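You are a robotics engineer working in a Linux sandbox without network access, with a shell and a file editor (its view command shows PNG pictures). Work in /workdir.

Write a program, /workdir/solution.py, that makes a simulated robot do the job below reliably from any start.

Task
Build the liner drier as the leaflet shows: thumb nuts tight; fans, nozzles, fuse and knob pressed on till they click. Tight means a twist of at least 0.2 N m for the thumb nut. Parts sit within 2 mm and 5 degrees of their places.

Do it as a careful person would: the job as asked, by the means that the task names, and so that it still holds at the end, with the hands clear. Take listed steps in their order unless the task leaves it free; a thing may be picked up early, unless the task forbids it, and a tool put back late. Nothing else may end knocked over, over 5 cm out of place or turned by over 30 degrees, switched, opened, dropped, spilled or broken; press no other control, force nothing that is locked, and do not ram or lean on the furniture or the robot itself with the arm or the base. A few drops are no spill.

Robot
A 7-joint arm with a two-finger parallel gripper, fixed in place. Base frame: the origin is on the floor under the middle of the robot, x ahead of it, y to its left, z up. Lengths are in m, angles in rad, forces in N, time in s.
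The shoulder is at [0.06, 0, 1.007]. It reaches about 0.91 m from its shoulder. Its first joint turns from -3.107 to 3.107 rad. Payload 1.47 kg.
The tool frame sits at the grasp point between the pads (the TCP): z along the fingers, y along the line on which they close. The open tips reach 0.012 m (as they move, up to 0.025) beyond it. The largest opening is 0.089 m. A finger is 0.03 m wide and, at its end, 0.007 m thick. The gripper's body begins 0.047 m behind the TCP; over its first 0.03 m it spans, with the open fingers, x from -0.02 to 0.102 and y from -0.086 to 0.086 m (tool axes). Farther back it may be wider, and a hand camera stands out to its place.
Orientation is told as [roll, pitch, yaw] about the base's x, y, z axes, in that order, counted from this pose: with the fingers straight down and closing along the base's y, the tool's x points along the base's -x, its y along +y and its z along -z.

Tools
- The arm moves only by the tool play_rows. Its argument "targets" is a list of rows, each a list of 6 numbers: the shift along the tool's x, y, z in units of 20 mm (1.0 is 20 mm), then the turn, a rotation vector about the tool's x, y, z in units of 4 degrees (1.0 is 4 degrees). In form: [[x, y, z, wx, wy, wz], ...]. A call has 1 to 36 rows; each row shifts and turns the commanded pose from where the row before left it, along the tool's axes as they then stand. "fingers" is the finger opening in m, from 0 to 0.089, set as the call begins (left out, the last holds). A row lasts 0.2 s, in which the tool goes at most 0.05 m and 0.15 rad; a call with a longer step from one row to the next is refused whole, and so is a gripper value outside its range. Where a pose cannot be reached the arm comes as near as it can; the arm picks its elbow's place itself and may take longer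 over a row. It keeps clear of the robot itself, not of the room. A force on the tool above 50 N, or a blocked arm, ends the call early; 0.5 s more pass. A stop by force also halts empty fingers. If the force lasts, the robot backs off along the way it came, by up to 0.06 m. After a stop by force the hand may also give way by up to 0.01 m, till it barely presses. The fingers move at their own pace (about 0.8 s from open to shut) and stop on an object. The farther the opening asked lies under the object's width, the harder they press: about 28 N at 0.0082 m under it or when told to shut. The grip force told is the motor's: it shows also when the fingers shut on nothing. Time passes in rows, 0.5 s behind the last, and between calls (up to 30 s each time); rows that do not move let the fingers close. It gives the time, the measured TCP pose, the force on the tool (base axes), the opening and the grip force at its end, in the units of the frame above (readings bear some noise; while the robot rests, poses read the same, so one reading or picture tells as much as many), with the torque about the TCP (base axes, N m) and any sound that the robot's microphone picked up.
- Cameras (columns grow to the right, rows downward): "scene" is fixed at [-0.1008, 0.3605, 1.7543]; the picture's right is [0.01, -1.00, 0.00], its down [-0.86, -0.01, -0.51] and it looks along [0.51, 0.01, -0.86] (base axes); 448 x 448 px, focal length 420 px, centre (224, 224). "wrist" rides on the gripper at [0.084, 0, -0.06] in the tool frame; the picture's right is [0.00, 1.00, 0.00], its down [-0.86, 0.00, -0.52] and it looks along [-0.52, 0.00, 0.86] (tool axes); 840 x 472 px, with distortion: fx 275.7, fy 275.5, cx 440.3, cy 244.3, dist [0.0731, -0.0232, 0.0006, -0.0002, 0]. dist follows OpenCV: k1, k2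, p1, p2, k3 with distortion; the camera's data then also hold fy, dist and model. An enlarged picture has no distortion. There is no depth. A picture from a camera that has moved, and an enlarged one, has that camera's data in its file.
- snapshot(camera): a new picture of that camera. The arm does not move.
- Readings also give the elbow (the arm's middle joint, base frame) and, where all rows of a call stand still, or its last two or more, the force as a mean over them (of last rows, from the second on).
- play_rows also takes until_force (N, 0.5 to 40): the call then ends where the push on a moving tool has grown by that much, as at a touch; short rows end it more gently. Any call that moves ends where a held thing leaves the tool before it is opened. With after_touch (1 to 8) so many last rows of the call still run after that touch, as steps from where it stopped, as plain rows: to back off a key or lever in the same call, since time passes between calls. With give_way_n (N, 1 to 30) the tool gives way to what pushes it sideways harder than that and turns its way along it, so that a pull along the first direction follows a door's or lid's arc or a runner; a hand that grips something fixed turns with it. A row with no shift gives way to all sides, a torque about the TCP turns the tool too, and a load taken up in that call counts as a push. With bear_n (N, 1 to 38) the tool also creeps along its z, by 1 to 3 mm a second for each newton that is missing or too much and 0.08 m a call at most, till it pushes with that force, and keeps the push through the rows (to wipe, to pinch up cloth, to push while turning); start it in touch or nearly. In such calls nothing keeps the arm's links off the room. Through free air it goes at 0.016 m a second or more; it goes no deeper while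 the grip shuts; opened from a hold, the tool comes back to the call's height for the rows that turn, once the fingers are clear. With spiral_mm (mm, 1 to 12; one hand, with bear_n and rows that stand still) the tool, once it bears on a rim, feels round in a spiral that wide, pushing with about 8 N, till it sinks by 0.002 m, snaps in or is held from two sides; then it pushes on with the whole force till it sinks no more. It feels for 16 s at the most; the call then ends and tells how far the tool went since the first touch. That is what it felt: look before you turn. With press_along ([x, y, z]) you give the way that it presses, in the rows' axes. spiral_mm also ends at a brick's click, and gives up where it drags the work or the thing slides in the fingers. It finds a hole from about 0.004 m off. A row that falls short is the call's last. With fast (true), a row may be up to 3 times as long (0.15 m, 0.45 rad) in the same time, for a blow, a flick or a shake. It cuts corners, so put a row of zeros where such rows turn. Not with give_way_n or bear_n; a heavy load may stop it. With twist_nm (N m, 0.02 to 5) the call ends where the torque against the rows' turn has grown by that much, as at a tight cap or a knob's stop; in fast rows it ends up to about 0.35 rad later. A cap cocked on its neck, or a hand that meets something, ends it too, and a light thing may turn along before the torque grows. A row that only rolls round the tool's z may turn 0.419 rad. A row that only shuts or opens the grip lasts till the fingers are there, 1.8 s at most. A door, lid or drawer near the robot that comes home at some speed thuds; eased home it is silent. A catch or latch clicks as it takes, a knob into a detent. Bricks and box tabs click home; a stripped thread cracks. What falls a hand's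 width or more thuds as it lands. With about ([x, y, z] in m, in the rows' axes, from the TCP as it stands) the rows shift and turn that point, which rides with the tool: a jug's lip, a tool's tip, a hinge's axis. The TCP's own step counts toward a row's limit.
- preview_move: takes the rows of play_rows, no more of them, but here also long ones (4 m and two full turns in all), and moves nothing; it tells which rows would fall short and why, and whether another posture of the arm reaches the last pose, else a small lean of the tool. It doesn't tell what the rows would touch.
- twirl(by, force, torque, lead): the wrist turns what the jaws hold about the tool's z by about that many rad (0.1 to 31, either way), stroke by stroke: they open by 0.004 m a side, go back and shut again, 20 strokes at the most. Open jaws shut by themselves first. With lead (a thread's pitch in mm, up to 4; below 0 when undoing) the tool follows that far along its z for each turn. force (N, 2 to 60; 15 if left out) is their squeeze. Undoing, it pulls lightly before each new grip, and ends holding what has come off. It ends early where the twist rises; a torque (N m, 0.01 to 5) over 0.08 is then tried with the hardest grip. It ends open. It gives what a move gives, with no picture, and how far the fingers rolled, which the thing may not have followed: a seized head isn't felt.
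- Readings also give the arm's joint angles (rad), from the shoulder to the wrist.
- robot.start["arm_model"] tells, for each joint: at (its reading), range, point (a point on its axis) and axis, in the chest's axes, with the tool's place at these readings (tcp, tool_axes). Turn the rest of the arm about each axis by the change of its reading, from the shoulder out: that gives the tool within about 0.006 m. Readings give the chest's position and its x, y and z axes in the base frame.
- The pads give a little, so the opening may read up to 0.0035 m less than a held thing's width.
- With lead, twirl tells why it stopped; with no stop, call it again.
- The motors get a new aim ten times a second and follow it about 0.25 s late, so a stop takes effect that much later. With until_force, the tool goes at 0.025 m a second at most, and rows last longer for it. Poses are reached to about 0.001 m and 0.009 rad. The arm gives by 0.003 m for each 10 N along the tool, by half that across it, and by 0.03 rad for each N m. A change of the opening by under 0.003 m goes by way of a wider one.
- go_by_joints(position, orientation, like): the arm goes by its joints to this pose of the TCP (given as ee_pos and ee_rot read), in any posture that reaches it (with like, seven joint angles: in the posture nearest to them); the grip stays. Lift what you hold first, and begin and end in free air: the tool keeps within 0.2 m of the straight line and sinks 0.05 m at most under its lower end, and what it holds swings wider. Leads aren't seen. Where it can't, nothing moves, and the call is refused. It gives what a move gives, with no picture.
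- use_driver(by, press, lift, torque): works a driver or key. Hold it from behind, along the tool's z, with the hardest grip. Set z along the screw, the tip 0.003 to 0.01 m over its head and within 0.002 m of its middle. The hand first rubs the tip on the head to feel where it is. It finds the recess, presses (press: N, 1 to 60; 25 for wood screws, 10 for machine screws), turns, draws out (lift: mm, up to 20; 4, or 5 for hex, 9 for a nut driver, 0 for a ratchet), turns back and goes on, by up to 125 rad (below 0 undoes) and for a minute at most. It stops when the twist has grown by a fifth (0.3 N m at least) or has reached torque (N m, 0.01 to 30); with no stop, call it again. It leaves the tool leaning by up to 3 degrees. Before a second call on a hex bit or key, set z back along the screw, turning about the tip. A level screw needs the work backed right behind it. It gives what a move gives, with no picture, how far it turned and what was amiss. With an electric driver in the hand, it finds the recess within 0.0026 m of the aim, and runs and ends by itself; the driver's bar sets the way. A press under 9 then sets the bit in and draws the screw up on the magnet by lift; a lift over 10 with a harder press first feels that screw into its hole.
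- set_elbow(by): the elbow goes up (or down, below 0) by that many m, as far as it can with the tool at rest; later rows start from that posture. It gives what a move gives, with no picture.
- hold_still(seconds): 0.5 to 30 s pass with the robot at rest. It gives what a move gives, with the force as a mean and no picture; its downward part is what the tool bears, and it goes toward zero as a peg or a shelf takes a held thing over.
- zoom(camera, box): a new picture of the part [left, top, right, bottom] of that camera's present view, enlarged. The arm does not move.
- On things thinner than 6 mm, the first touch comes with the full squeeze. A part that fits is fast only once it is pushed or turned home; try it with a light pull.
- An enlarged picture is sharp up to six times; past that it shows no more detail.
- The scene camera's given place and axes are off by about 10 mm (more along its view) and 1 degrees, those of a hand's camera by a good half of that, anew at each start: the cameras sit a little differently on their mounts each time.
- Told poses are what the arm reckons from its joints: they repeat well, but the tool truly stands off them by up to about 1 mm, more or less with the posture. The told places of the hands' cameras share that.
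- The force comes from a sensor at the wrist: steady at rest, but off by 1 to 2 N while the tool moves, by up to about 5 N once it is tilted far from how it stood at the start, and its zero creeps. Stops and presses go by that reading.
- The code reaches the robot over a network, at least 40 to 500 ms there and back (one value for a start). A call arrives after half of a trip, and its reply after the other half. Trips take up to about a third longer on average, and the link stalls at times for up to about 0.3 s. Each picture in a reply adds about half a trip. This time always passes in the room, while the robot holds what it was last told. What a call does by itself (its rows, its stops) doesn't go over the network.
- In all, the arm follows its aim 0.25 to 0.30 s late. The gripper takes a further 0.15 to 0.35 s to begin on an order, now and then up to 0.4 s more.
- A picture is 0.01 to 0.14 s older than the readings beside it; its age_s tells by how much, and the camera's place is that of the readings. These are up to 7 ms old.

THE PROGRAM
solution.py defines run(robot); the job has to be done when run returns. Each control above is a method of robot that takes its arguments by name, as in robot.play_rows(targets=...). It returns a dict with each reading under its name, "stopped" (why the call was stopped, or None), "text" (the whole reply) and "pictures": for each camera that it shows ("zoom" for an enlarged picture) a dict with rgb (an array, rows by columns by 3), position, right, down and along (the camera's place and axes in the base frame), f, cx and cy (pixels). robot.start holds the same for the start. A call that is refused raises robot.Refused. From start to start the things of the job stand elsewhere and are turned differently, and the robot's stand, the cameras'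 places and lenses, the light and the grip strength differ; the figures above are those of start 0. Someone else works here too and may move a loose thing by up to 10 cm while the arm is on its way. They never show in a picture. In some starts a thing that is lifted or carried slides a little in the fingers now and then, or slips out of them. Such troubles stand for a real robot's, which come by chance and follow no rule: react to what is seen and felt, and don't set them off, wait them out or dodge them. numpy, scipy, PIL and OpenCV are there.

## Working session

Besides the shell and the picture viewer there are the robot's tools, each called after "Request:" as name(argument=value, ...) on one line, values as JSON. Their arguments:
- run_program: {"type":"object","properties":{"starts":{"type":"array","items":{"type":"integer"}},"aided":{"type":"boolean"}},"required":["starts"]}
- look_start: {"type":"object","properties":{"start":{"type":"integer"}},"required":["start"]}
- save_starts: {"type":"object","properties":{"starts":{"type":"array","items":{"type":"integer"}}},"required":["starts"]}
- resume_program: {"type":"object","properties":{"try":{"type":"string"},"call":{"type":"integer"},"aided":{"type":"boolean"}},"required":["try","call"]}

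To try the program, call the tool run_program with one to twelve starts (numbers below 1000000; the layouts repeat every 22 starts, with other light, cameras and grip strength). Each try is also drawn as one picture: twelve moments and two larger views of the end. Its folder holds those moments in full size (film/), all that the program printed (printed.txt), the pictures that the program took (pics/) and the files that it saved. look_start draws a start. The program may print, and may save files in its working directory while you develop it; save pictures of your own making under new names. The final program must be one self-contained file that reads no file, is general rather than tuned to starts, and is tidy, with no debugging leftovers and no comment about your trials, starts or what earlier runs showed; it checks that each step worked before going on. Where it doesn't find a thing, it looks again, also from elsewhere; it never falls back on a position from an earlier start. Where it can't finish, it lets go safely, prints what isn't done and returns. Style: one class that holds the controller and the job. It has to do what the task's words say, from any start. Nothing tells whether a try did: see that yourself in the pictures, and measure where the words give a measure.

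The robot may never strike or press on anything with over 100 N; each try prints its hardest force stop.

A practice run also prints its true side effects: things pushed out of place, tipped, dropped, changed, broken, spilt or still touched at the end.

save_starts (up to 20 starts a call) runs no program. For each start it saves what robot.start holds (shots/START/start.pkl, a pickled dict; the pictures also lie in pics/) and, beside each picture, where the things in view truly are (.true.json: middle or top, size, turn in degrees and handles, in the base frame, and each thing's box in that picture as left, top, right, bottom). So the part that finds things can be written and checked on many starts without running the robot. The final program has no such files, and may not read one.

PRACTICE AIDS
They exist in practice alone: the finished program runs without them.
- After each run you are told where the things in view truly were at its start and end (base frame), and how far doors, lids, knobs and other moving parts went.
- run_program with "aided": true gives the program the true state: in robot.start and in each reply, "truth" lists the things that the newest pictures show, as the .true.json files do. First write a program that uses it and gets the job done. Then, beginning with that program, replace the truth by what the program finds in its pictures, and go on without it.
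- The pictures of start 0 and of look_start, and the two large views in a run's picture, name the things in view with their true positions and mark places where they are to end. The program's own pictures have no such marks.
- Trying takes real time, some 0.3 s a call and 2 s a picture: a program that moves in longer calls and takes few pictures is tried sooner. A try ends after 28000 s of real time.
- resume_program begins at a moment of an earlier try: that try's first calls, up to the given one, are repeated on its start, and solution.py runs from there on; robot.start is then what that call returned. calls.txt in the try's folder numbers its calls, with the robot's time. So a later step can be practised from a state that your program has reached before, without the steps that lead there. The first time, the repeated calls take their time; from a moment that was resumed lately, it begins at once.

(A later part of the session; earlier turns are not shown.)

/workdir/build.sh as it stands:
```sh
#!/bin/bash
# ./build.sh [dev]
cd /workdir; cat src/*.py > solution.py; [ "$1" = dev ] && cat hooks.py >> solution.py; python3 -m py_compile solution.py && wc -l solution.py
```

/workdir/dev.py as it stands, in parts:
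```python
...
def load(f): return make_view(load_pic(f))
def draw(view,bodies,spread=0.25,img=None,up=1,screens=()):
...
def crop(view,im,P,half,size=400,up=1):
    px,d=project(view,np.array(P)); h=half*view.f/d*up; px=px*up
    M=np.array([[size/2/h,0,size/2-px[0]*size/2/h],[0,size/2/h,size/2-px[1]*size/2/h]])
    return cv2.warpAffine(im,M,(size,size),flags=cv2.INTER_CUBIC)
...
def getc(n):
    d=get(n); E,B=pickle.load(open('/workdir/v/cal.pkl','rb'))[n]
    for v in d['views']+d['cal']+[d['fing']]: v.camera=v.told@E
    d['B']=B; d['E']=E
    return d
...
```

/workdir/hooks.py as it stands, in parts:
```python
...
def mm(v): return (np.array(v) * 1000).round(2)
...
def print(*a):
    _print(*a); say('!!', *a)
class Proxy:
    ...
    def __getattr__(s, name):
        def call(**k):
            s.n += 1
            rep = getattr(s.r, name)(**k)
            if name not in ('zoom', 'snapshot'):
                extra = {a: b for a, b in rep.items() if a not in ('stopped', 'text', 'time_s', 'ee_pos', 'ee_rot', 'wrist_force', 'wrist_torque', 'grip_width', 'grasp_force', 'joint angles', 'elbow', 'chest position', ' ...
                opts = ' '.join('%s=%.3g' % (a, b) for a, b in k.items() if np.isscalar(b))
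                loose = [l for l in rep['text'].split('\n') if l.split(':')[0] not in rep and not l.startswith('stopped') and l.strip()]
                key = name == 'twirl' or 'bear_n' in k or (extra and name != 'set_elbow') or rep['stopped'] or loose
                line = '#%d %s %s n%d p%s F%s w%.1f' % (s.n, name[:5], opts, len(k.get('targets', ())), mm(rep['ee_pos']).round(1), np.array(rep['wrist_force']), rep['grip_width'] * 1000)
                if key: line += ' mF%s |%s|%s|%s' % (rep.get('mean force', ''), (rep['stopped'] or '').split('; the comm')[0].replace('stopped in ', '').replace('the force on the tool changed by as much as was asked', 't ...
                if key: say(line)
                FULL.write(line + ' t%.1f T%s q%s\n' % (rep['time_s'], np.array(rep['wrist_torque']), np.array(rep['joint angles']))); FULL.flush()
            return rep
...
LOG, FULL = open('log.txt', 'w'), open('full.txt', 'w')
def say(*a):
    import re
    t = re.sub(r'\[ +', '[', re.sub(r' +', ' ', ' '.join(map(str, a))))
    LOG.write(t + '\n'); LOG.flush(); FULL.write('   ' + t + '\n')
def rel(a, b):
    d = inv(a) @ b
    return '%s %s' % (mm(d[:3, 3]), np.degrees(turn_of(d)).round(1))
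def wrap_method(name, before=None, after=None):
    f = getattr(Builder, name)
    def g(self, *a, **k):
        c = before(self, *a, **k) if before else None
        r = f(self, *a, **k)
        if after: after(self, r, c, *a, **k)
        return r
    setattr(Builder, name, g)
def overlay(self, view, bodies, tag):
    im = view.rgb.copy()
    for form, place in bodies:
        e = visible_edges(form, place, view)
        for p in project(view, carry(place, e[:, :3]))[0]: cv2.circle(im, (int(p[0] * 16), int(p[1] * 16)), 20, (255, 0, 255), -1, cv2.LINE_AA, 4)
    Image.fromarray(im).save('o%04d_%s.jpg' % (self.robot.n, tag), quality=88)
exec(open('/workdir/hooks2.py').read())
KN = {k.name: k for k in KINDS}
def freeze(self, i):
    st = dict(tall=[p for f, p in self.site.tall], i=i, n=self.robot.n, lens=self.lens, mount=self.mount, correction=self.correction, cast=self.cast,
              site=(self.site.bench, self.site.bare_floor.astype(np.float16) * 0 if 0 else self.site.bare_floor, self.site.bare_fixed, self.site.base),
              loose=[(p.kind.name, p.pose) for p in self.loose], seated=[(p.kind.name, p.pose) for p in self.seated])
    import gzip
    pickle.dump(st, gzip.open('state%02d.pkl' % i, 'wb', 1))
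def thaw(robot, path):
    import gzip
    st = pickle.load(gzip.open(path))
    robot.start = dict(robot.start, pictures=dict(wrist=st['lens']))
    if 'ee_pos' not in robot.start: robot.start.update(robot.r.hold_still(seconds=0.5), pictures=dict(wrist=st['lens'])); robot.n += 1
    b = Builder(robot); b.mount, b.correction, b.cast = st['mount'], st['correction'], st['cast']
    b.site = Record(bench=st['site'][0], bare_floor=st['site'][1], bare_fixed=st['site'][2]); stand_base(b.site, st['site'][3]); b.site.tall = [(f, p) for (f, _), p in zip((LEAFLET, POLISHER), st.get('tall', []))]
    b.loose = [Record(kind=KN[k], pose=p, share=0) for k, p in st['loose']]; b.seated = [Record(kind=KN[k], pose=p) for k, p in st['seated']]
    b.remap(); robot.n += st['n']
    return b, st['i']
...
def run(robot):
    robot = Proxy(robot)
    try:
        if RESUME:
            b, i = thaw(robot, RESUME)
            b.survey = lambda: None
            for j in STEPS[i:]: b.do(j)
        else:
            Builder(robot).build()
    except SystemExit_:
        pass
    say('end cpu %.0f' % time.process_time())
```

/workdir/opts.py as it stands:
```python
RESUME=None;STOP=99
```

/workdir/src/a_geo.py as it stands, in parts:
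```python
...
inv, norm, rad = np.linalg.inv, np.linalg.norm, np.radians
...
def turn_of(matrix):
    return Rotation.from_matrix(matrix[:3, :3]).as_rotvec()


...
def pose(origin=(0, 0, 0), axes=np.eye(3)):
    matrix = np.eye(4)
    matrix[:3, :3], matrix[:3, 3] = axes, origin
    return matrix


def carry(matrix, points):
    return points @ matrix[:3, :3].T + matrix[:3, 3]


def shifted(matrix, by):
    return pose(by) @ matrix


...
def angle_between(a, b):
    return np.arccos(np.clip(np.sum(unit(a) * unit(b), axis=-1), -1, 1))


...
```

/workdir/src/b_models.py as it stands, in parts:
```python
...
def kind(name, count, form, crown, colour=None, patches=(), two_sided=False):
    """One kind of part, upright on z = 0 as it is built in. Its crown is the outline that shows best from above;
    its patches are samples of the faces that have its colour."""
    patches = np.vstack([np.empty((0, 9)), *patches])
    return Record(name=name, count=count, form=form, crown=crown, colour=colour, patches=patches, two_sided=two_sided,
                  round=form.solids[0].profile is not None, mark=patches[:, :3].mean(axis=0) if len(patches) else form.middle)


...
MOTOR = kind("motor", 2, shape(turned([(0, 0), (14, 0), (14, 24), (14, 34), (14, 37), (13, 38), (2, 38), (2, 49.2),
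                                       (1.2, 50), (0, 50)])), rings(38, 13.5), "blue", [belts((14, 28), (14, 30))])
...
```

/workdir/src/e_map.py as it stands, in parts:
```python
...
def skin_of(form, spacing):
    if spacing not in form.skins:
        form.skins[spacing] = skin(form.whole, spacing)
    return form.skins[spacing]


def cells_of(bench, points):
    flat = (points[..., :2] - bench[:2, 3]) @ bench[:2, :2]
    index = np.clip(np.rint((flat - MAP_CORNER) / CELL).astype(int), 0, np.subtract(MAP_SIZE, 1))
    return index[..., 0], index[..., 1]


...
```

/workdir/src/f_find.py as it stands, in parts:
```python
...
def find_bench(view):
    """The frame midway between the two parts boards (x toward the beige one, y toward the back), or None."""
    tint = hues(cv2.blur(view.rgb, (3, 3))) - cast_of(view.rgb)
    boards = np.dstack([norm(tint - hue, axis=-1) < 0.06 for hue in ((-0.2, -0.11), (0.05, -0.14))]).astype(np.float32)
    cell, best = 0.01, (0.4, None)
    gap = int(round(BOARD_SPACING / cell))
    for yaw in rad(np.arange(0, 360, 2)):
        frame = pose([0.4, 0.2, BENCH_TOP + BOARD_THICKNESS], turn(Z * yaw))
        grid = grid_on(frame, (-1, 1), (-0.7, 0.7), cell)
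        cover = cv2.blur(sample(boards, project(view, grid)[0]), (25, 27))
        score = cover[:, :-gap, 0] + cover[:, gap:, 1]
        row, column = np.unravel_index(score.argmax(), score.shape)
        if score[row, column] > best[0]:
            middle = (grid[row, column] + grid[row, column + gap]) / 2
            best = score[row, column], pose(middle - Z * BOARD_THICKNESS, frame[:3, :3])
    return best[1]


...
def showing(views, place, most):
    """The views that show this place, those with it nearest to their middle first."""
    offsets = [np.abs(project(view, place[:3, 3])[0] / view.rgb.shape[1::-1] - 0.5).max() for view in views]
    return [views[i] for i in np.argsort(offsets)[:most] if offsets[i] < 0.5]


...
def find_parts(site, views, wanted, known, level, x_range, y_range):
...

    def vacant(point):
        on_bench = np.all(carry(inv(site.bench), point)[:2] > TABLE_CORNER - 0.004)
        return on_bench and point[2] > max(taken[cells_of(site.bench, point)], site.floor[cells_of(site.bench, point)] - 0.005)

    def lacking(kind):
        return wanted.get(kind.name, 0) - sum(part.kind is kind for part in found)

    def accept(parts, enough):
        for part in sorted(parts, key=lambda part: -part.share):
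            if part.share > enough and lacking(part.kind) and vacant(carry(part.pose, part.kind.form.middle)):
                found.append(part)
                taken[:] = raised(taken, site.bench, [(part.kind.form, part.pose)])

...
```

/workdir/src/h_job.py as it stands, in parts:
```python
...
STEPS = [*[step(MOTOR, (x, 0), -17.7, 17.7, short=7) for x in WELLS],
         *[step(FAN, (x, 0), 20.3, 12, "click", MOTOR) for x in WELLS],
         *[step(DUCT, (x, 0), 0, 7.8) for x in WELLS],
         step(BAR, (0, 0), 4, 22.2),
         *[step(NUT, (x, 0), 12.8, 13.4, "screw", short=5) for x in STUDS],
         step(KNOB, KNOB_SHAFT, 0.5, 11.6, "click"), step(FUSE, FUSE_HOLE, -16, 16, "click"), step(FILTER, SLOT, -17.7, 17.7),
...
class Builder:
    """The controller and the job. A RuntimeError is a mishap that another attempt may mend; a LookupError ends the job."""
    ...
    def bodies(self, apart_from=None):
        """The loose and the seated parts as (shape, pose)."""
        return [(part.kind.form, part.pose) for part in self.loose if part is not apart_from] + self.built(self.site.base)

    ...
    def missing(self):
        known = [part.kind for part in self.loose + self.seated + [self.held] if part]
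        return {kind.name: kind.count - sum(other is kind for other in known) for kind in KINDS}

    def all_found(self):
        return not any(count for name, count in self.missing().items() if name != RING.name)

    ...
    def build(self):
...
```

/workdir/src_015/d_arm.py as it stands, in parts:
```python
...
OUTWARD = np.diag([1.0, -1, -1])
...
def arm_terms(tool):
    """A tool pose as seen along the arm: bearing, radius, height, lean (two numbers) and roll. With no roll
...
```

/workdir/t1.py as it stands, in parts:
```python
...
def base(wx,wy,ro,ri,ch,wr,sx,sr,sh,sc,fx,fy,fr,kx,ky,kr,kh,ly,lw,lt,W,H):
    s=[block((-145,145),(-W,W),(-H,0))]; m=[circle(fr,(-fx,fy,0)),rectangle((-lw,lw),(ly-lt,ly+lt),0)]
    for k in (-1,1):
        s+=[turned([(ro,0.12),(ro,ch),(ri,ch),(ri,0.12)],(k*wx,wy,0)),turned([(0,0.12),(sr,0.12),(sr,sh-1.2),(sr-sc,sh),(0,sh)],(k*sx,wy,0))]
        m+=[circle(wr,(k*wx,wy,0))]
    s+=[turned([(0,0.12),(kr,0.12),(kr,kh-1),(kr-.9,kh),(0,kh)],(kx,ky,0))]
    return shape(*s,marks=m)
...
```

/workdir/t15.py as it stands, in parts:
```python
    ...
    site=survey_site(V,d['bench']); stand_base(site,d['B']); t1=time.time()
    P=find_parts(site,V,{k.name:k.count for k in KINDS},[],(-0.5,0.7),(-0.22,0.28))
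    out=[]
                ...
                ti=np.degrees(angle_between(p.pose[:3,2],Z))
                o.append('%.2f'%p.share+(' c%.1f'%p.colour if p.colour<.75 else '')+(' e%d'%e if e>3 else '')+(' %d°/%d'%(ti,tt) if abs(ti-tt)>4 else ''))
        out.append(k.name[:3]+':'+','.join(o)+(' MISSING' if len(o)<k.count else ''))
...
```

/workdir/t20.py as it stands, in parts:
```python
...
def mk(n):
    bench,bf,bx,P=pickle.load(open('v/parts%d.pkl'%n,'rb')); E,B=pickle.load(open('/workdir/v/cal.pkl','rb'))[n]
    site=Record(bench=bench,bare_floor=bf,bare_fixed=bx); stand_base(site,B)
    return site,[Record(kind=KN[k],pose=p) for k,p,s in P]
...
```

```bash
cd /workdir && python3 - <<'E'
s=open('hooks.py').read()
s=s.replace("""if a.startswith('stopped in')]""","""if a.startswith(('stopped in', 'hardest press', 'stops so far', 'the tool went'))]""")
s=s.replace("""                if key: say(line)
                FULL.write(line""","""                if key and not (name == 'play_rows' and 'until_force' in k and 'heard' not in rep and 'touch' in line): LOG.write(squeeze(line) + '\\n'); LOG.flush()
                FULL.write(squeeze(line)""")
s=s.replace("""def say(*a):
    import re
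    t = re.sub(r'\\[ +', '[', re.sub(r' +', ' ', ' '.join(map(str, a))))
""","""import re
def squeeze(t): return re.sub(r'\\|+$', '', re.sub(r'\\[ +', '[', re.sub(r' +', ' ', t))).replace('it sank and bears again, or is held from two sides', 'sank')
def say(*a):
    t = squeeze(' '.join(map(str, a)))
""")
s=s.replace("seated=[(p.kind.name, p.pose) for p in self.seated])","seated=len(self.seated))")
s=s.replace("b.seated = [Record(kind=KN[k], pose=p) for k, p in st['seated']]","b.seated = STEPS[:st['i']]")
s=s.replace("""            b.survey = lambda: None
            for j in STEPS[i:]: b.do(j)
""","""            b.survey = lambda: None
            do = b.do; b.do = lambda j: None if any(j is k for k in STEPS[:i]) else do(j)
            b.build()
""")
open('hooks.py','w').write(s)
open('hooks2.py','w').write('''wrap_method('calibrate', None, lambda s, r, c, *a: say('cal', rel(np.eye(4), r.error), 'views', r.views, 'base', mm(r.base[:3, 3]), r.base[2, :2] * 1000))
wrap_method('survey', None, lambda s, r, c: say('parts', [(p.kind.name[:4], round(float(p.share), 2)) for p in s.loose]))
wrap_method('plan', None, lambda s, p, c, job: say('plan none') if not p else say('plan %.2f' % p.cost, 'final' * p.final, 'loose' * p.loose, 'grip', mm(p.grip[:3, 3]).round(), np.degrees(turn_of(p.grip @ pose(axes=OUTWARD))).round(), 'r%.2f' % arm_terms(p.start @ p.grip)[1], 'lean %d' % np.degrees(angle_between((p.start @ p.grip)[:3, 2], -Z))))
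def _loc(s, r, c, part, views):
    say('locate' if r else 'MOVED', 'share %.2f' % getattr(part, 'share', 0), rel(c, part.pose), 'tilt %.1f' % np.degrees(angle_between(part.pose[:3, 2], Z)))
    overlay(s, views[-1], [(part.kind.form, part.pose)], 'loc')
wrap_method('locate', lambda s, part, views: part.pose, _loc)
_look = Builder.look
def _lk(s, pts):
    s.last_view = _look(s, pts); return s.last_view
Builder.look = _lk
def _mg(s, r, c, *a):
    d, t = mm((r.pose - inv(c))[:3, 3]).round(1), np.degrees(turn_of(r.pose @ c)).round(1)
    say('SLID' if np.abs(d).max() > 2.5 or np.abs(t).max() > 4 or r.share < 0.4 else 'grip', 'share %.2f' % r.share, d, t)
    overlay(s, s.last_view, [(s.held.kind.form, s.tool @ r.pose)], 'grip')
wrap_method('measure_grip', lambda s, *a: s.held.grip, _mg)
def _mb(s, r, c, views):
    say('base', rel(c, r))
wrap_method('measure_base', lambda s, v: s.site.base, _mb)
wrap_method('line_up', None, lambda s, r, c, job, local: say('seat', rel(s.site.base @ local, r), 'tool at seat', mm((r @ s.held.grip)[:3, 3])))
def _ins(s, r, c, job, views, g):
    say('inspect', 'HOME' if r.home else 'NOT', job.kind.name[:4], 'share %.2f' % r.share, rel(s.site.base @ job.seat, r.pose) if not r.home else mm((inv(s.site.base @ job.seat) @ r.pose)[:3, 3]).round(1), 'tilt %.1f' % np.degrees(angle_between(r.pose[:3, 2], Z)))
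    overlay(s, views[-1], [(job.kind.form, r.pose)], 'insp')
wrap_method('inspect', None, _ins)
wrap_method('insert', None, lambda s, r, c, *a: None if r else say('INSERT FAILED at call', s.robot.n))
wrap_method('put_down', None, lambda s, r, c, *a: say('put down', s.robot.n))
wrap_method('shove', None, lambda s, r, c, *a: say('shoved', s.robot.n))
wrap_method('scan', None, lambda s, r, c, *a: say('scan', s.robot.n))
def _rv(s, r, c, *a):
    gone = [p.kind.name for p in c if not any(p is q for q in s.loose)]; new = [(p.kind.name, round(float(p.share), 2), mm(p.pose[:3, 3]).round().tolist(), round(np.degrees(angle_between(p.pose[:3, 2], Z)))) for p in s.loose if not any(p is q for q in c)]
    if c and (gone or new or not s.all_found()):
        say('review', s.robot.n, 'gone', gone, 'new', new, 'missing', [k for k, v in s.missing().items() if v])
        overlay(s, a[0][-1], s.bodies(), 'rev')
wrap_method('review', lambda s, *a: list(s.loose), _rv)
''')
s=open('t15.py').read().replace("[],(-0.5,0.7)","[],shifted(site.bench,Z*.004),(-0.5,0.7)").replace("+(' c%.1f'%p.colour if p.colour<.75 else '')","")
open('t15.py','w').write(s)
E
sed -i 's/grep -Ev "${2:-.*}"/grep -Ev "${2:-^(locate|base|seat|parts|grip)}"/' L
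cat > t29.py <<'E'
from dev import *
import re
src=open('src/f_find.py').read().replace("return best[1]","return best"); exec(src)
print([round(float(find_bench(load('shots/%d/pics/000_scene.png'%n))[0]),2) for n in range(20)])
E
export OMP_NUM_THREADS=1; python3 t29.py & python3 t15.py 0 10 19; wait; ./build.sh dev
echo "RESUME='/workdir/runs/015_start9/state11.pkl';STOP=99" > opts.py; grep "=== step" runs/015_start9/log.txt | tail -6
```

```text
[1.61, 1.62, 1.44, 1.58, 1.51, 1.62, 1.66, 1.4, 1.45, 1.5, 1.5, 1.31, 1.48, 1.61, 1.56, 1.5, 1.56, 1.49, 1.42, 1.43]
0 t2+18 b [0. 0.] [[-1.0, 195.0], [199.0, 241.0]] duc:0.66,0.69 hea:0.56,0.59 noz:0.56,0.46 fil:0.50 cla:0.73 e3 6°/0 fan:0.57,0.48 e5 13°/0 thu:0.62,0.49 kno:0.49 fus:0.68 spa:0.75 mot:0.49,0.46 e272 0°/90
10 t2+12 b [0. 0.] [[-5.0, 197.0], [199.0, 241.0]] duc:0.68,0.75 hea:0.75,0.67 noz:0.53,0.66 fil:0.63 cla:0.69 fan:0.63,0.64 thu:0.65,0.43 kno:0.68 6°/0 fus:0.66 spa:0.65 mot:0.59,0.48
19 t2+13 b [-0.  0.] [[-0.0, 196.0], [200.0, 241.0]] duc:0.67,0.60 hea:0.55,0.58 noz:0.53,0.46 fil:0.55 cla:0.67 fan:0.56,0.65 thu:0.58,0.66 kno:0.65 fus:0.55 spa:0.59 mot:0.45,0.41
1743 solution.py
=== step 10 fuse call 280 cpu 46
=== step 11 filter call 308 cpu 48
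=== step 12 heater barrel call 382 cpu 55
=== step 13 heater barrel call 417 cpu 59
=== step 14 nozzle call 437 cpu 61
=== step 15 nozzle call 461 cpu 63
```

```bash
cd /workdir && cat > t30.py <<'E'
from t20 import *
site,parts=mk(0); d=getc(0); ims=[]
for p in parts:
    if p.kind is MOTOR:
        print(carry(inv(site.bench),p.pose[:3,3]))
        for v in showing(d['views'],p.pose,2): ims.append(crop(v,draw(v,[(MOTOR.form,p.pose)],0.8),p.pose[:3,3],0.06,300))
Image.fromarray(np.hstack(ims)).save('v/a.png')
E
OMP_NUM_THREADS=1 python3 t30.py
```

```text
[-0.2948  0.0034  0.008 ]
[ 0.3099 -0.0722  0.008 ]
```

View /workdir/v/a.png

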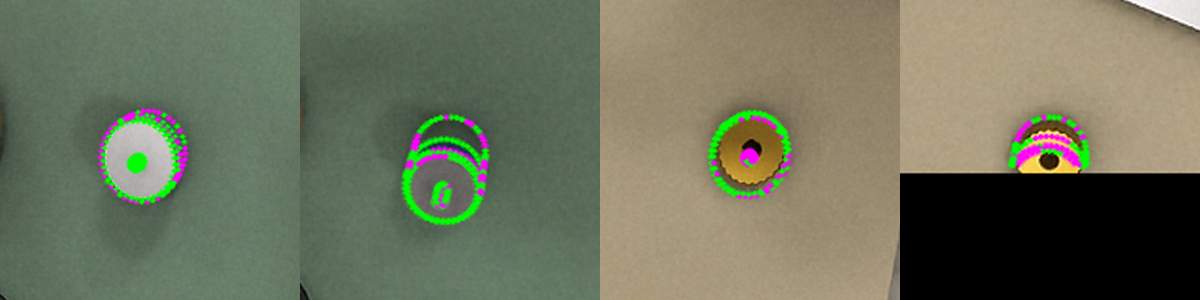

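```bash
cd /workdir && python3 - <<'E'
def sub(f, a, b):
    s = open(f).read(); assert s.count(a) == 1, (f, a); open(f, 'w').write(s.replace(a, b))
f='/workdir/src/f_find.py'
sub(f,'''    def vacant(point):
''','''    def vacant(point, underside=level[2, 3]):
''')
sub(f,'''        return on_bench and point[2] > max(taken[cells_of(site.bench, point)], site.floor[cells_of(site.bench, point)] - 0.005)''',
'''        cell = cells_of(site.bench, point)
        return on_bench and underside > taken[cell] - 0.003 and point[2] > site.floor[cell] - 0.005''')
sub(f,'''            if part.share > enough and lacking(part.kind) and vacant(carry(part.pose, part.kind.form.middle)):''',
'''            underside = carry(part.pose, skin_of(part.kind.form, 0.008))[:, 2].min()
            if part.share > enough and lacking(part.kind) and vacant(carry(part.pose, part.kind.form.middle), underside):''')
E
export OMP_NUM_THREADS=1; python3 t15.py 0 1 2 3 4 5 6 | cut -d']' -f5- > v/o1.txt & python3 t15.py 7 8 10 11 15 16 19 | cut -d']' -f5- > v/o2.txt; wait; grep -E "MISS| e[0-9]" v/o1.txt v/o2.txt | grep -oE "[a-z]{3}:[^a-z]*( e[0-9]+|MISSING)[^a-z]*"; wc -l v/o[12].txt; ./build.sh dev
```

```text
cla:0.73 e3 6°/0 
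fan:0.57,0.48 e5 13°/0 
mot:0.50 e4,0.44 
fan:0.55 e3 18°/12,0.67 
cla:0.77 e3 
hea:0.60,0.36 e5 0°/15 
thu:0.51,0.48 e4 44°/40 
duc:0.63,0.57 e3 
fil:0.53 e3 
fan:0.67,0.55 e4 12°/0 
   7 v/o1.txt
   7 v/o2.txt
  14 total
1745 solution.py
```

```bash
cd /workdir && echo "RESUME=None;STOP=99" > opts.py && ./build.sh dev
```

```text
1745 solution.py
```

Request:
run_program(starts=[0,10])

```text
start 0: the program ran to its end; ended at 1204 s after 592 calls; force stops 0; side effects: none; picture: runs/016_start0/film.png
truly, at the start (base frame, m): liner drier base middle [0.502, 0.361, 0.775], turned -45.0 degrees; fan motor middle [0.284, 0.557, 0.773], turned -26.0 degrees; air duct middle [0.299, 0.677, 0.781], turned -131.0 degrees; heater barrel middle [0.356, 0.601, 0.766], turned -26.0 degrees; fan motor middle [0.923, 0.138, 0.754], turned 89.0 degrees; air duct middle [0.769, 0.196, 0.781], turned -45.0 degrees; heater barrel middle [0.772, -0.069, 0.758], turned -72.0 degrees; clamp bar middle [0.716, 0.021, 0.752], turned 36.0 degrees; air filter middle [0.179, 0.503, 0.754], turned -43.0 degrees; fan middle [0.448, 0.175, 0.748], turned -93.0 degrees; nozzle middle [0.29, 0.384, 0.779], turned 124.0 degrees; thumb nut middle [0.642, 0.397, 0.746], turned -116.0 degrees; fan middle [0.349, 0.269, 0.748], turned 9.0 degrees; nozzle middle [0.906, 0.039, 0.763], turned -42.0 degrees; thumb nut middle [0.658, 0.075, 0.754], turned -67.0 degrees; timer knob middle [0.481, 0.105, 0.748], turned 173.0 degrees
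truly, at the end (base frame, m): liner drier base middle [0.502, 0.361, 0.775], turned -45.0 degrees; air duct middle [0.432, 0.432, 0.818], turned -160.0 degrees; heater barrel middle [0.431, 0.432, 0.861], turned -33.0 degrees; air duct middle [0.573, 0.29, 0.818], turned -28.0 degrees; heater barrel middle [0.572, 0.291, 0.861], turned -25.0 degrees; clamp bar middle [0.503, 0.361, 0.793], turned -45.0 degrees; air filter middle [0.545, 0.403, 0.788], turned -45.0 degrees; nozzle middle [0.431, 0.431, 0.906], turned 109.0 degrees; thumb nut middle [0.52, 0.342, 0.804], turned -165.0 degrees; nozzle middle [0.572, 0.291, 0.906], turned -89.0 degrees; thumb nut middle [0.484, 0.379, 0.804], turned -30.0 degrees; timer knob middle [0.486, 0.295, 0.794], turned -50.0 degrees; fuse carrier middle [0.436, 0.345, 0.784], turned 112.0 degrees
The liner drier is built.

start 10: the program ran to its end; ended at 1280 s after 548 calls; force stops 0; side effects: none; picture: runs/016_start10/film.png
truly, at the start (base frame, m): liner drier base middle [0.544, 0.311, 0.775], turned -42.0 degrees; fan motor middle [0.401, 0.612, 0.773], turned 178.0 degrees; air duct middle [0.363, 0.271, 0.773], turned 174.0 degrees; heater barrel middle [0.327, 0.541, 0.766], turned 9.0 degrees; fan motor middle [0.781, 0.027, 0.773], turned -50.0 degrees; air duct middle [0.804, 0.161, 0.781], turned -45.0 degrees; heater barrel middle [0.722, 0.132, 0.766], turned -144.0 degrees; clamp bar middle [0.73, 0.303, 0.749], turned 144.0 degrees; air filter middle [0.224, 0.472, 0.754], turned -45.0 degrees; fan middle [0.148, 0.498, 0.756], turned -126.0 degrees; nozzle middle [0.333, 0.68, 0.782], turned -51.0 degrees; thumb nut middle [0.257, 0.344, 0.746], turned 5.0 degrees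; fan middle [0.497, 0.12, 0.748], turned 17.0 degrees; nozzle middle [0.923, 0.113, 0.779], turned -61.0 degrees; thumb nut middle [0.691, -0.098, 0.746], turned 71.0 degrees; timer knob middle [0.691, 0.059, 0.756], turned -48.0 degrees
truly, at the end (base frame, m): liner drier base middle [0.545, 0.311, 0.775], turned -42.0 degrees; air duct middle [0.471, 0.378, 0.818], turned 179.0 degrees; heater barrel middle [0.619, 0.245, 0.861], turned -20.0 degrees; air duct middle [0.619, 0.244, 0.818], turned -56.0 degrees; heater barrel middle [0.471, 0.378, 0.861], turned -82.0 degrees; clamp bar middle [0.545, 0.311, 0.793], turned -42.0 degrees; air filter middle [0.585, 0.356, 0.788], turned 138.0 degrees; nozzle middle [0.47, 0.377, 0.906], turned -76.0 degrees; thumb nut middle [0.564, 0.294, 0.804], turned -85.0 degrees; nozzle middle [0.618, 0.245, 0.907], turned -167.0 degrees; thumb nut middle [0.525, 0.328, 0.804], turned 67.0 degrees; timer knob middle [0.532, 0.245, 0.794], turned -4.0 degrees; fuse carrier middle [0.48, 0.291, 0.784], turned -166.0 degrees
motor: the fingers didn't close on the part
thumb nut: the part has slipped out of the fingers
The liner drier is built.
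```

```bash
cd /workdir; W=150 ./L 016_start0 '^(locate|base|seat|parts|grip|scan|inspect HOME)' | sed -E 's/ F\[[^]]*\]//; s/ p\[[^]]*\]//; s/play_ //; s/ call [0-9]+ cpu/ cpu/' | tr '\n' ';' | sed 's/=== /\n/g' | cut -c1-900
```

```text
cal [-1.97 1.07 -17.17] [-0.3 -0.2 0.1] views 6 base [502.44 360.52 784.75] [1.59 -0.82];
step 0 motor cpu 17;plan 0.29 final grip [0. 0. 47.] [0. 0. 0.] r0.60 lean 0;#48 bear_n=8 spiral_mm=3 n6 w28.1 mF[1.32, -0.79, 6.31] ;
step 1 motor cpu 21;plan 3.50 loose grip [-19. 0. 1.] [-0. -130. -0.] r0.85 lean 40;put down 71;plan 4.62 grip [21. 0. 37.] [0. 45. 0.] r0.61 lean 45;plan 4.62 grip [21. 0. 37.] [0. 45. 0.] r0.61 lean 45;plan 4.62 grip [21. 0. 37.] [0. 45. 0.] r0.61 lean 45;plan 4.62 grip [21. 0. 37.] [0. 45. 0.] r0.61 lean 45;plan 4.62 grip [21. 0. 37.] [0. 45. 0.] r0.61 lean 45;plan 4.62 grip [21. 0. 37.] [0. 45. 0.] r0.61 lean 45;plan 4.62 grip [21. 0. 37.] [0. 45. 0.] r0.61 lean 45;put down 108;plan 0.29 final grip [0. 0. 47.] [0. 0. 0.] r0.53 lean 0;
step 2 fan cpu 41;plan 0.36 final grip [0. 0. 25.] [0. 0. 0.] r0.43 lean 0;#151 bear_n=8 spiral_mm=3 n6 w41.3 mF[-1.73, -1.65, 5.03] |row 6: sank|{'heard': 'snap'};#152 bear_n=8 n6 w41.3 mF[-2.48, -3.13, 7.6] ;
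step 3 fan cpu 44;plan 0.40 final grip [0. 0. 25.] [0. 0. 0.] r0.40 lean 0;#178 bear_n=8 spiral_mm=3 n6 w42.1 mF[-1.11, -0.57, 3.94] |row 6: sank|{'heard': 'snap'};#179 bear_n=8 n6 w42.1 mF[-3.49, -1.88, 7.62] ;
step 4 duct cpu 46;plan 0.32 final grip [-5. 0. 56.] [0. -5. 0.] r0.71 lean 4;
step 5 duct cpu 50;plan 0.59 final grip [-4. 0. 59.] [0. -10. 0.] r0.73 lean 10;
step 6 clamp bar cpu 52;plan 0.32 final grip [0. 0. 27.] [0. 0. 0.] r0.66 lean 0;
step 7 thumb nut cpu 54;plan 0.31 final grip [0. 0. 26.] [0. 0. 0.] r0.60 lean 0;#276 twirl by=30 force=15 torque=0.3 lead=1 n0 w40.8 mF[0.47, 0.31, -0.15] ||{'fingers rolled': 19.024, 'strokes';#277 twirl by=30 force=15 torque=0.3 lead=1 n0 w40.8 mF[0.45, 0.22, -0.36] ||{'fingers rolled': 15.708, 'strokes':;#278 twirl by=30 force=15 torque=0.3 lead=1 n0 w40.5 mF[0.21, 0.28, 0.13] |the twist at the wrist rose to the torq;
step 8 thumb nut cpu 56;plan 0.46 final grip [-9. 0. 26.] [0. 0. 0.] r0.70 lean 0;plan 0.45 final grip [-9. 0. 26.] [0. 0. 0.] r0.70 lean 0;#310 twirl by=30 force=15 torque=0.3 lead=1 n0 w41.3 mF[0.37, 0.47, 0.3] ||{'fingers rolled': 18.675, 'strokes': 7;#311 twirl by=30 force=15 torque=0.3 lead=1 n0 w40.8 mF[1.17, 0.57, 0.14] ||{'fingers rolled': 15.708, 'strokes': ;#312 twirl by=30 force=15 torque=0.3 lead=1 n0 w40.5 mF[0.42, 0.21, 0.18] |the twist at the wrist rose to the torq;
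step 9 knob cpu 59;plan 0.32 final grip [3. 0. 26.] [0. 0. 0.] r0.44 lean 0;#333 bear_n=8 spiral_mm=3 n6 w26.7 mF[-1.46, -0.63, 4.42] |row 6: sank|{'heard': 'snap'};#334 bear_n=8 n6 w26.7 mF[-2.82, -1.55, 7.71] ;
step 10 fuse cpu 61;plan 0.29 final grip [-3. 0. 42.] [0. 0. 0.] r0.40 lean 0;#358 bear_n=8 n6 w18.1 mF[-2.16, -1.67, 5.73] ;#359 bear_n=12 n6 w18.1 mF[-3.66, -2.87, 9.51] ;#360 bear_n=16 n6 w18.1 mF[-6.24, -5.13, 14.51] ||{'heard': 'snap'};
step 11 filter cpu 63;plan 4.07 grip [-0. -20. 33.] [51. -51. 79.] r0.53 lean 24;put down 382;plan 0.10 final grip [0. 0. 38.] [0. 0. 90.] r0.60 lean 0;#402 bear_n=8 spiral_mm=3 n6 w69.9 mF[-0.13, 0.35, 5.39] |row 6: sank;
step 12 heater barrel cpu 67;plan 0.01 final grip [0. 0. 32.] [0. 0. 0.] r0.67 lean 0;
step 13 heater barrel cpu 69;plan 0.33 final grip [-2. 0. 35.] [0. -5. 0.] r0.71 lean 4;#449 bear_n=8 spiral_mm=3 n6 w53.7 mF[-1.65, -0.41, 4.88] |row 6: sank;
step 14 nozzle cpu 72;plan 0.56 final grip [0. 0. 32.] [0. 0. 0.] r0.45 lean 15;review 455 gone ['nozzle'] new [('nozzle', 0.63, [292.0, 361.0, 740.0], 0)] missing [];plan 0.23 final grip [0. 0. 32.] [0. 0. 0.] r0.43 lean 0;#475 bear_n=8 spiral_mm=3 n6 w53.7 mF[0.19, -0.8, 7.64] |row 6: sank|{'heard': 'snap'};#476 bear_n=8 n6 w53.7 mF[-1.48, -2.1, 7.03] ;
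step 15 nozzle cpu 75;plan 2.04 loose grip [-18. 0. 6.] [-0. -110. -0.] r0.83 lean 38;plan 1.62 loose grip [-15. 0. 6.] [-0. -110. -0.] r0.83 lean 38;plan 1.61 loose grip [-15. 0. 6.] [-0. -110. -0.] r0.83 lean 38;plan 1.62 loose grip [-15. 0. 6.] [-0. -110. -0.] r0.83 lean 38;plan 1.62 loose grip [-15. 0. 6.] [-0. -110. -0.] r0.83 lean 38;plan 1.62 loose grip [-15. 0. 6.] [-0. -110. -0.] r0.83 lean 38;plan 1.62 loose grip [-15. 0. 6.] [-0. -110. -0.] r0.83 lean 38;plan 1.62 loose grip [-15. 0. 6.] [-0. -110. -0.] r0.83 lean 38;plan 1.62 loose grip [-15. 0. 6.] [-0. -110. -0.] r0.83 lean 38;plan 1.62 loose grip [-15. 0. 6.] [-0. -110. -0.] r0.83 lean 38;plan 1.62 loose grip [-15. 0. 6.] [-0. -110. -0.] r0.83 lean 38;plan 1.62 loose grip [-15. 0. 6.] [-0. -110. -0.] r0.83 lean 38;plan 1.62 loose grip [-15. 0. 6.] [-0. -110. -0.] r0.83 lean 38;put down 534;plan 5.66 grip [-20. 0. 26.] [0. 
```

```bash
cd /workdir && W=150 ./L 016_start10 '^(locate|base|seat|parts|grip|scan|inspect HOME)' | sed -E 's/ F\[[^]]*\]//; s/ p\[[^]]*\]//; s/play_ //; s/ call [0-9]+ cpu/ cpu/' | tr '\n' ';' | sed 's/=== /\n/g' | cut -c1-1000; grep -h "inspect" runs/016_start*/log.txt | awk '{printf "%s %s %s%s%s t%s; ", substr($3,1,3), $5, $6" ", $7" ", $8, $NF}'
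```

```text
cal [0.16 -0.2 10.72] [-0.6 -0. -0.1] views 6 base [544.28 311.03 785.08] [0.22 0.94];
step 0 motor cpu 17;plan 0.40 final grip [-6. 0. 47.] [0. 0. 0.] r0.69 lean 0;#48 bear_n=8 spiral_mm=3 n6 w27.6 mF[-0.54, -1.34, 5.83] |row 6: sank;
step 1 motor cpu 21;plan 0.64 final grip [-5. 0. 47.] [0. -5. 0.] r0.72 lean 5;!! motor: the fingers didn't close on the part;review 66 gone [] new [('motor', 0.48, [732.0, 12.0, 748.0], 0)] missing [];plan 0.29 final grip [0. 0. 47.] [0. 0. 0.] r0.67 lean 0;
step 2 fan cpu 27;plan 0.34 final grip [0. 0. 25.] [0. 0. 0.] r0.51 lean 0;#108 until_force=4 n18 w41.6 mF |row 18: touch|{'heard': 'snap'};#109 bear_n=8 n6 w41.6 mF[-2.02, -2.0, 7.18] ;
step 3 fan cpu 31;plan 0.34 final grip [0. 0. 25.] [0. 0. 0.] r0.45 lean 0;#135 bear_n=8 spiral_mm=3 n6 w41.6 mF[-2.38, -1.48, 5.38] |row 6: sank|{'heard': 'snap'};#136 bear_n=8 n6 w41.6 mF[-3.59, -1.88, 7.11] ;
step 4 duct cpu 33;plan 0.00 final grip [0. 0. 56.] [0. 0. 0.] r0.41 lean 0;
step 5 duct cpu 37;plan 0.96 final grip [-6. 0. 59.] [0. -15. 0.] r0.76 lean 15;
step 6 clamp bar cpu 40;plan none;shoved 193;review 197 gone [] new [('clamp bar', 0.71, [732.0, 306.0, 740.0], 0)] missing [];plan none;shoved 204;review 208 gone [] new [('clamp bar', 0.72, [709.0, 323.0, 740.0], 0)] missing [];plan none;shoved 215;review 219 gone [] new [('clamp bar', 0.76, [690.0, 337.0, 740.0], 0)] missing [];plan 3.04 final grip [28. 0. 29.] [0. -10. 0.] r0.73 lean 9;
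step 7 thumb nut cpu 89;plan 0.32 final grip [0. 0. 26.] [0. 0. 0.] r0.64 lean 0;#263 bear_n=8 spiral_mm=3 n6 w26.4 mF[-2.38, -0.8, 4.95] |row 6: sank;#267 twirl by=30 force=15 torque=0.3 lead=1 n0 w40.4 mF[-0.27, 0.04, 0.06] ||{'fingers rolled': 18.5, 'strokes':;#268 twirl by=30 force=15 torque=0.3 lead=1 n0 w40.4 mF[-0.23, -0.05, 0.01] ||{'fingers rolled': 15.708, 'strokes;#269 twirl by=30 force=15 torque=0.3 lead=1 n0 w39.6 mF[-0.31, -0.15, -0.23] |the twist at the wrist rose to th;
step 8 thumb nut cpu 91;plan 0.36 final grip [0. 0. 26.] [0. 0. 0.] r0.40 lean 0;#283 n16 w0.0 mF |row 7: the held thing left the tool;!! thumb nut: the part has slipped out of the fingers;review 287 gone [] new [('thumb nut', 0.59, [248.0, 347.0, 740.0], 0)] missing [];plan 0.36 final grip [0. 0. 26.] [0. 0. 0.] r0.39 lean 0;#311 twirl by=30 force=15 torque=0.3 lead=1 n0 w40.8 mF[-0.48, -0.13, 0.03] ||{'fingers rolled': 18.675, 'stroke;#312 twirl by=30 force=15 torque=0.3 lead=1 n0 w40.8 mF[-0.35, -0.07, -0.2] ||{'fingers rolled': 15.708, 'strok;#313 twirl by=30 force=15 torque=0.3 lead=1 n0 w40.8 mF[-0.55, 0.02, -0.21] |the twist at the wrist rose to the t;
step 9 knob cpu 95;plan 0.32 final grip [-3. 0. 26.] [0. 0. 0.] r0.63 lean 0;#335 until_force=4 n17 w26.4 mF |row 17: touch|{'heard': 'snap'};#336 bear_n=8 n6 w26.4 mF[-4.92, -2.2, 7.68] ;
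step 10 fuse cpu 97;plan 0.28 final grip [0. 0. 42.] [0. 0. 0.] r0.61 lean 0;#362 bear_n=8 spiral_mm=3 n6 w18.0 mF[-1.46, -0.44, 6.64] |row 6: sank|{'heard': 'snap'};#363 bear_n=8 n6 w18.0 mF[-3.42, -2.2, 7.2] ;
step 11 filter cpu 99;plan 0.22 loose grip [-0. -19. 21.] [-0. -127. 127.] r0.50 lean 0;plan 0.25 loose grip [-0. -21. 21.] [-0. -127. 127.] r0.50 lean 0;put down 388;plan 3.95 grip [0. 18. 35.] [-24. 24. 88.] r0.62 lean 60;put down 404;plan 0.05 final grip [0. 0. 38.] [0. 0. 90.] r0.49 lean 0;#424 bear_n=8 spiral_mm=3 n6 w70.0 mF[-1.44, -0.4, 5.33] |row 6: sank;
step 12 heater barrel cpu 115;plan 0.01 final grip [0. 0. 32.] [0. 0. 0.] r0.68 lean 0;
step 13 heater barrel cpu 118;plan 0.01 final grip [0. 0. 32.] [0. 0. 0.] r0.60 lean 0;
step 14 nozzle cpu 121;plan 0.81 final grip [-8. 0. 32.] [0. -5. 0.] r0.72 lean 5;#493 bear_n=8 spiral_mm=3 n6 w53.2 mF[-2.01, -1.07, 7.19] |row 6: sank|{'heard': 'snap'};#494 bear_n=8 n6 w53.2 mF[-2.24, -1.53, 6.55] ;
step 15 nozzle cpu 123;plan 3.77 grip [-15. 0. 29.] [0. -55. 0.] r0.85 lean 39;put down 516;plan 0.23 final grip [0. 0. 32.] [0. 0. 0.] r0.49 lean 0;#536 bear_n=8 spiral_mm=3 n6 w53.2 mF[-1.55, -1.14, 7.28] |row 6: sank|{'heard': 'snap'};#537 bear_n=8 n6 w53.2 mF[-4.68, -2.3, 6.95] ;!! The liner drier is built.;end cpu 130;
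mot 0.74 [0. 0.4 -0.5] t0.8; mot 0.79 [-0.3 -0.1 -1.1] t0.8; fan 0.68 [0.1 -0.3 -0.2] t0.2; fan 0.62 [-0.6 -0.4 -0.4] t0.3; duc 0.70 [-0.4 0.2 0.2] t0.0; duc 0.75 [0.5 0.1 -0.1] t0.3; cla 0.82 [0.7 0.4 1.2] t0.4; thu 0.56 [0. 0. 0.4] t1.4; thu 0.70 [-0.6 -1.1 -0.8] t1.1; kno 0.64 [-0. -0.3 0.3] t0.6; fus 0.66 [-0.6 -0.9 -0.5] t0.8; fil 0.63 [-0. -0.8 -1.6] t0.8; hea 0.67 [0.3 -0.6 -0.4] t0.3; hea 0.69 [-0. -0.7 -0.5] t0.3; noz 0.70 [-0.6 -0.6 0.8] t0.7; noz 0.72 [-0.9 -0.4 -0.3] t0.5; duc 0.75 [0. 0.3 0.6] t0.2; duc 0.63 [0.4 -0.2 -0. t0.6; cla 0.88 [0.4 0.4 -0.4] t0.2; thu 0.67 [0.3 -0.2 -0.6] t1.2; thu 0.61 [0.4 -0.3 -0.5] t1.5; kno 0.70 [0.8 -0.8 -1.2] t2.1; fus 0.80 [-0. -0.3 -0.1] t0.7; fil 0.64 [0.5 -0.6 -0.7] t1.6; hea 0.59 [0.2 0.2 -0.1] t1.1; hea 0.63 [-0.6 -0. -0. t0.7; noz 0.68 [-0.2 -0. 0.7] t1.4; noz 0.65 [-0.3 -0.2 -0.1] t0.5; mot 0.75 [-0.1 -0.5 -0.1] t0.6; mot 0.76 [0.3 0.2 -0.2] t0.6; fan 0.67 [0. -1. -0.3] t0.2; fan 0.68 [-0. 0. -0.2] t0.3; duc 0.61 [0.1 0.5 -0.3] t0.8; duc 0.61 [0.6 0.3 -0.8] t0.7; cla 0.81 [-0.2 -0.4 1.9] t0.5; thu 0.61 [-0.5 -0.2 -0.6] t1.3; thu 0.65 [0.2 -0.2 -0.4] t1.3; kno 0.67 [-0.2 -0.7 -0.7] t0.9; fus 0.72 [0.3 -1.3 -0.8] t0.6; fil 0.63 [0.4 1.1 -1.6] t2.0; hea 0.67 [0.4 -0.1 -0.5] t0.2; hea 0.70 [-0.8 -0.4 -0.1] t0.5; noz 0.68 [0.7 -0.5 0.2] t1.8; noz 0.71 [-1.1 0. 0.8] t0.6; duc 0.70 [0.4 0.2 0.9] t0.3; duc 0.64 [0.1 0.4 0.6] t0.6; cla 0.86 [0.5 -0.1 0.3] t0.3; thu 0.51 [0.3 0.6 0.2] t3.5; thu 0.59 [0.4 0.4 0.6] t2.9; kno 0.64 [0.3 -0. -0.1] t0.7; fus 0.71 [-0.3 -0.3 0.2] t0.5; fil 0.70 [0.4 -1.3 -0.2] t2.7; hea 0.56 [0.9 0.1 -0.7] t1.8; hea 0.55 [-1.2 0.6 1. t1.1; noz 0.66 [0.4 -0.1 0.6] t1.8; noz 0.55 [-0.6 0.6 1.2] t0.6; 
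```

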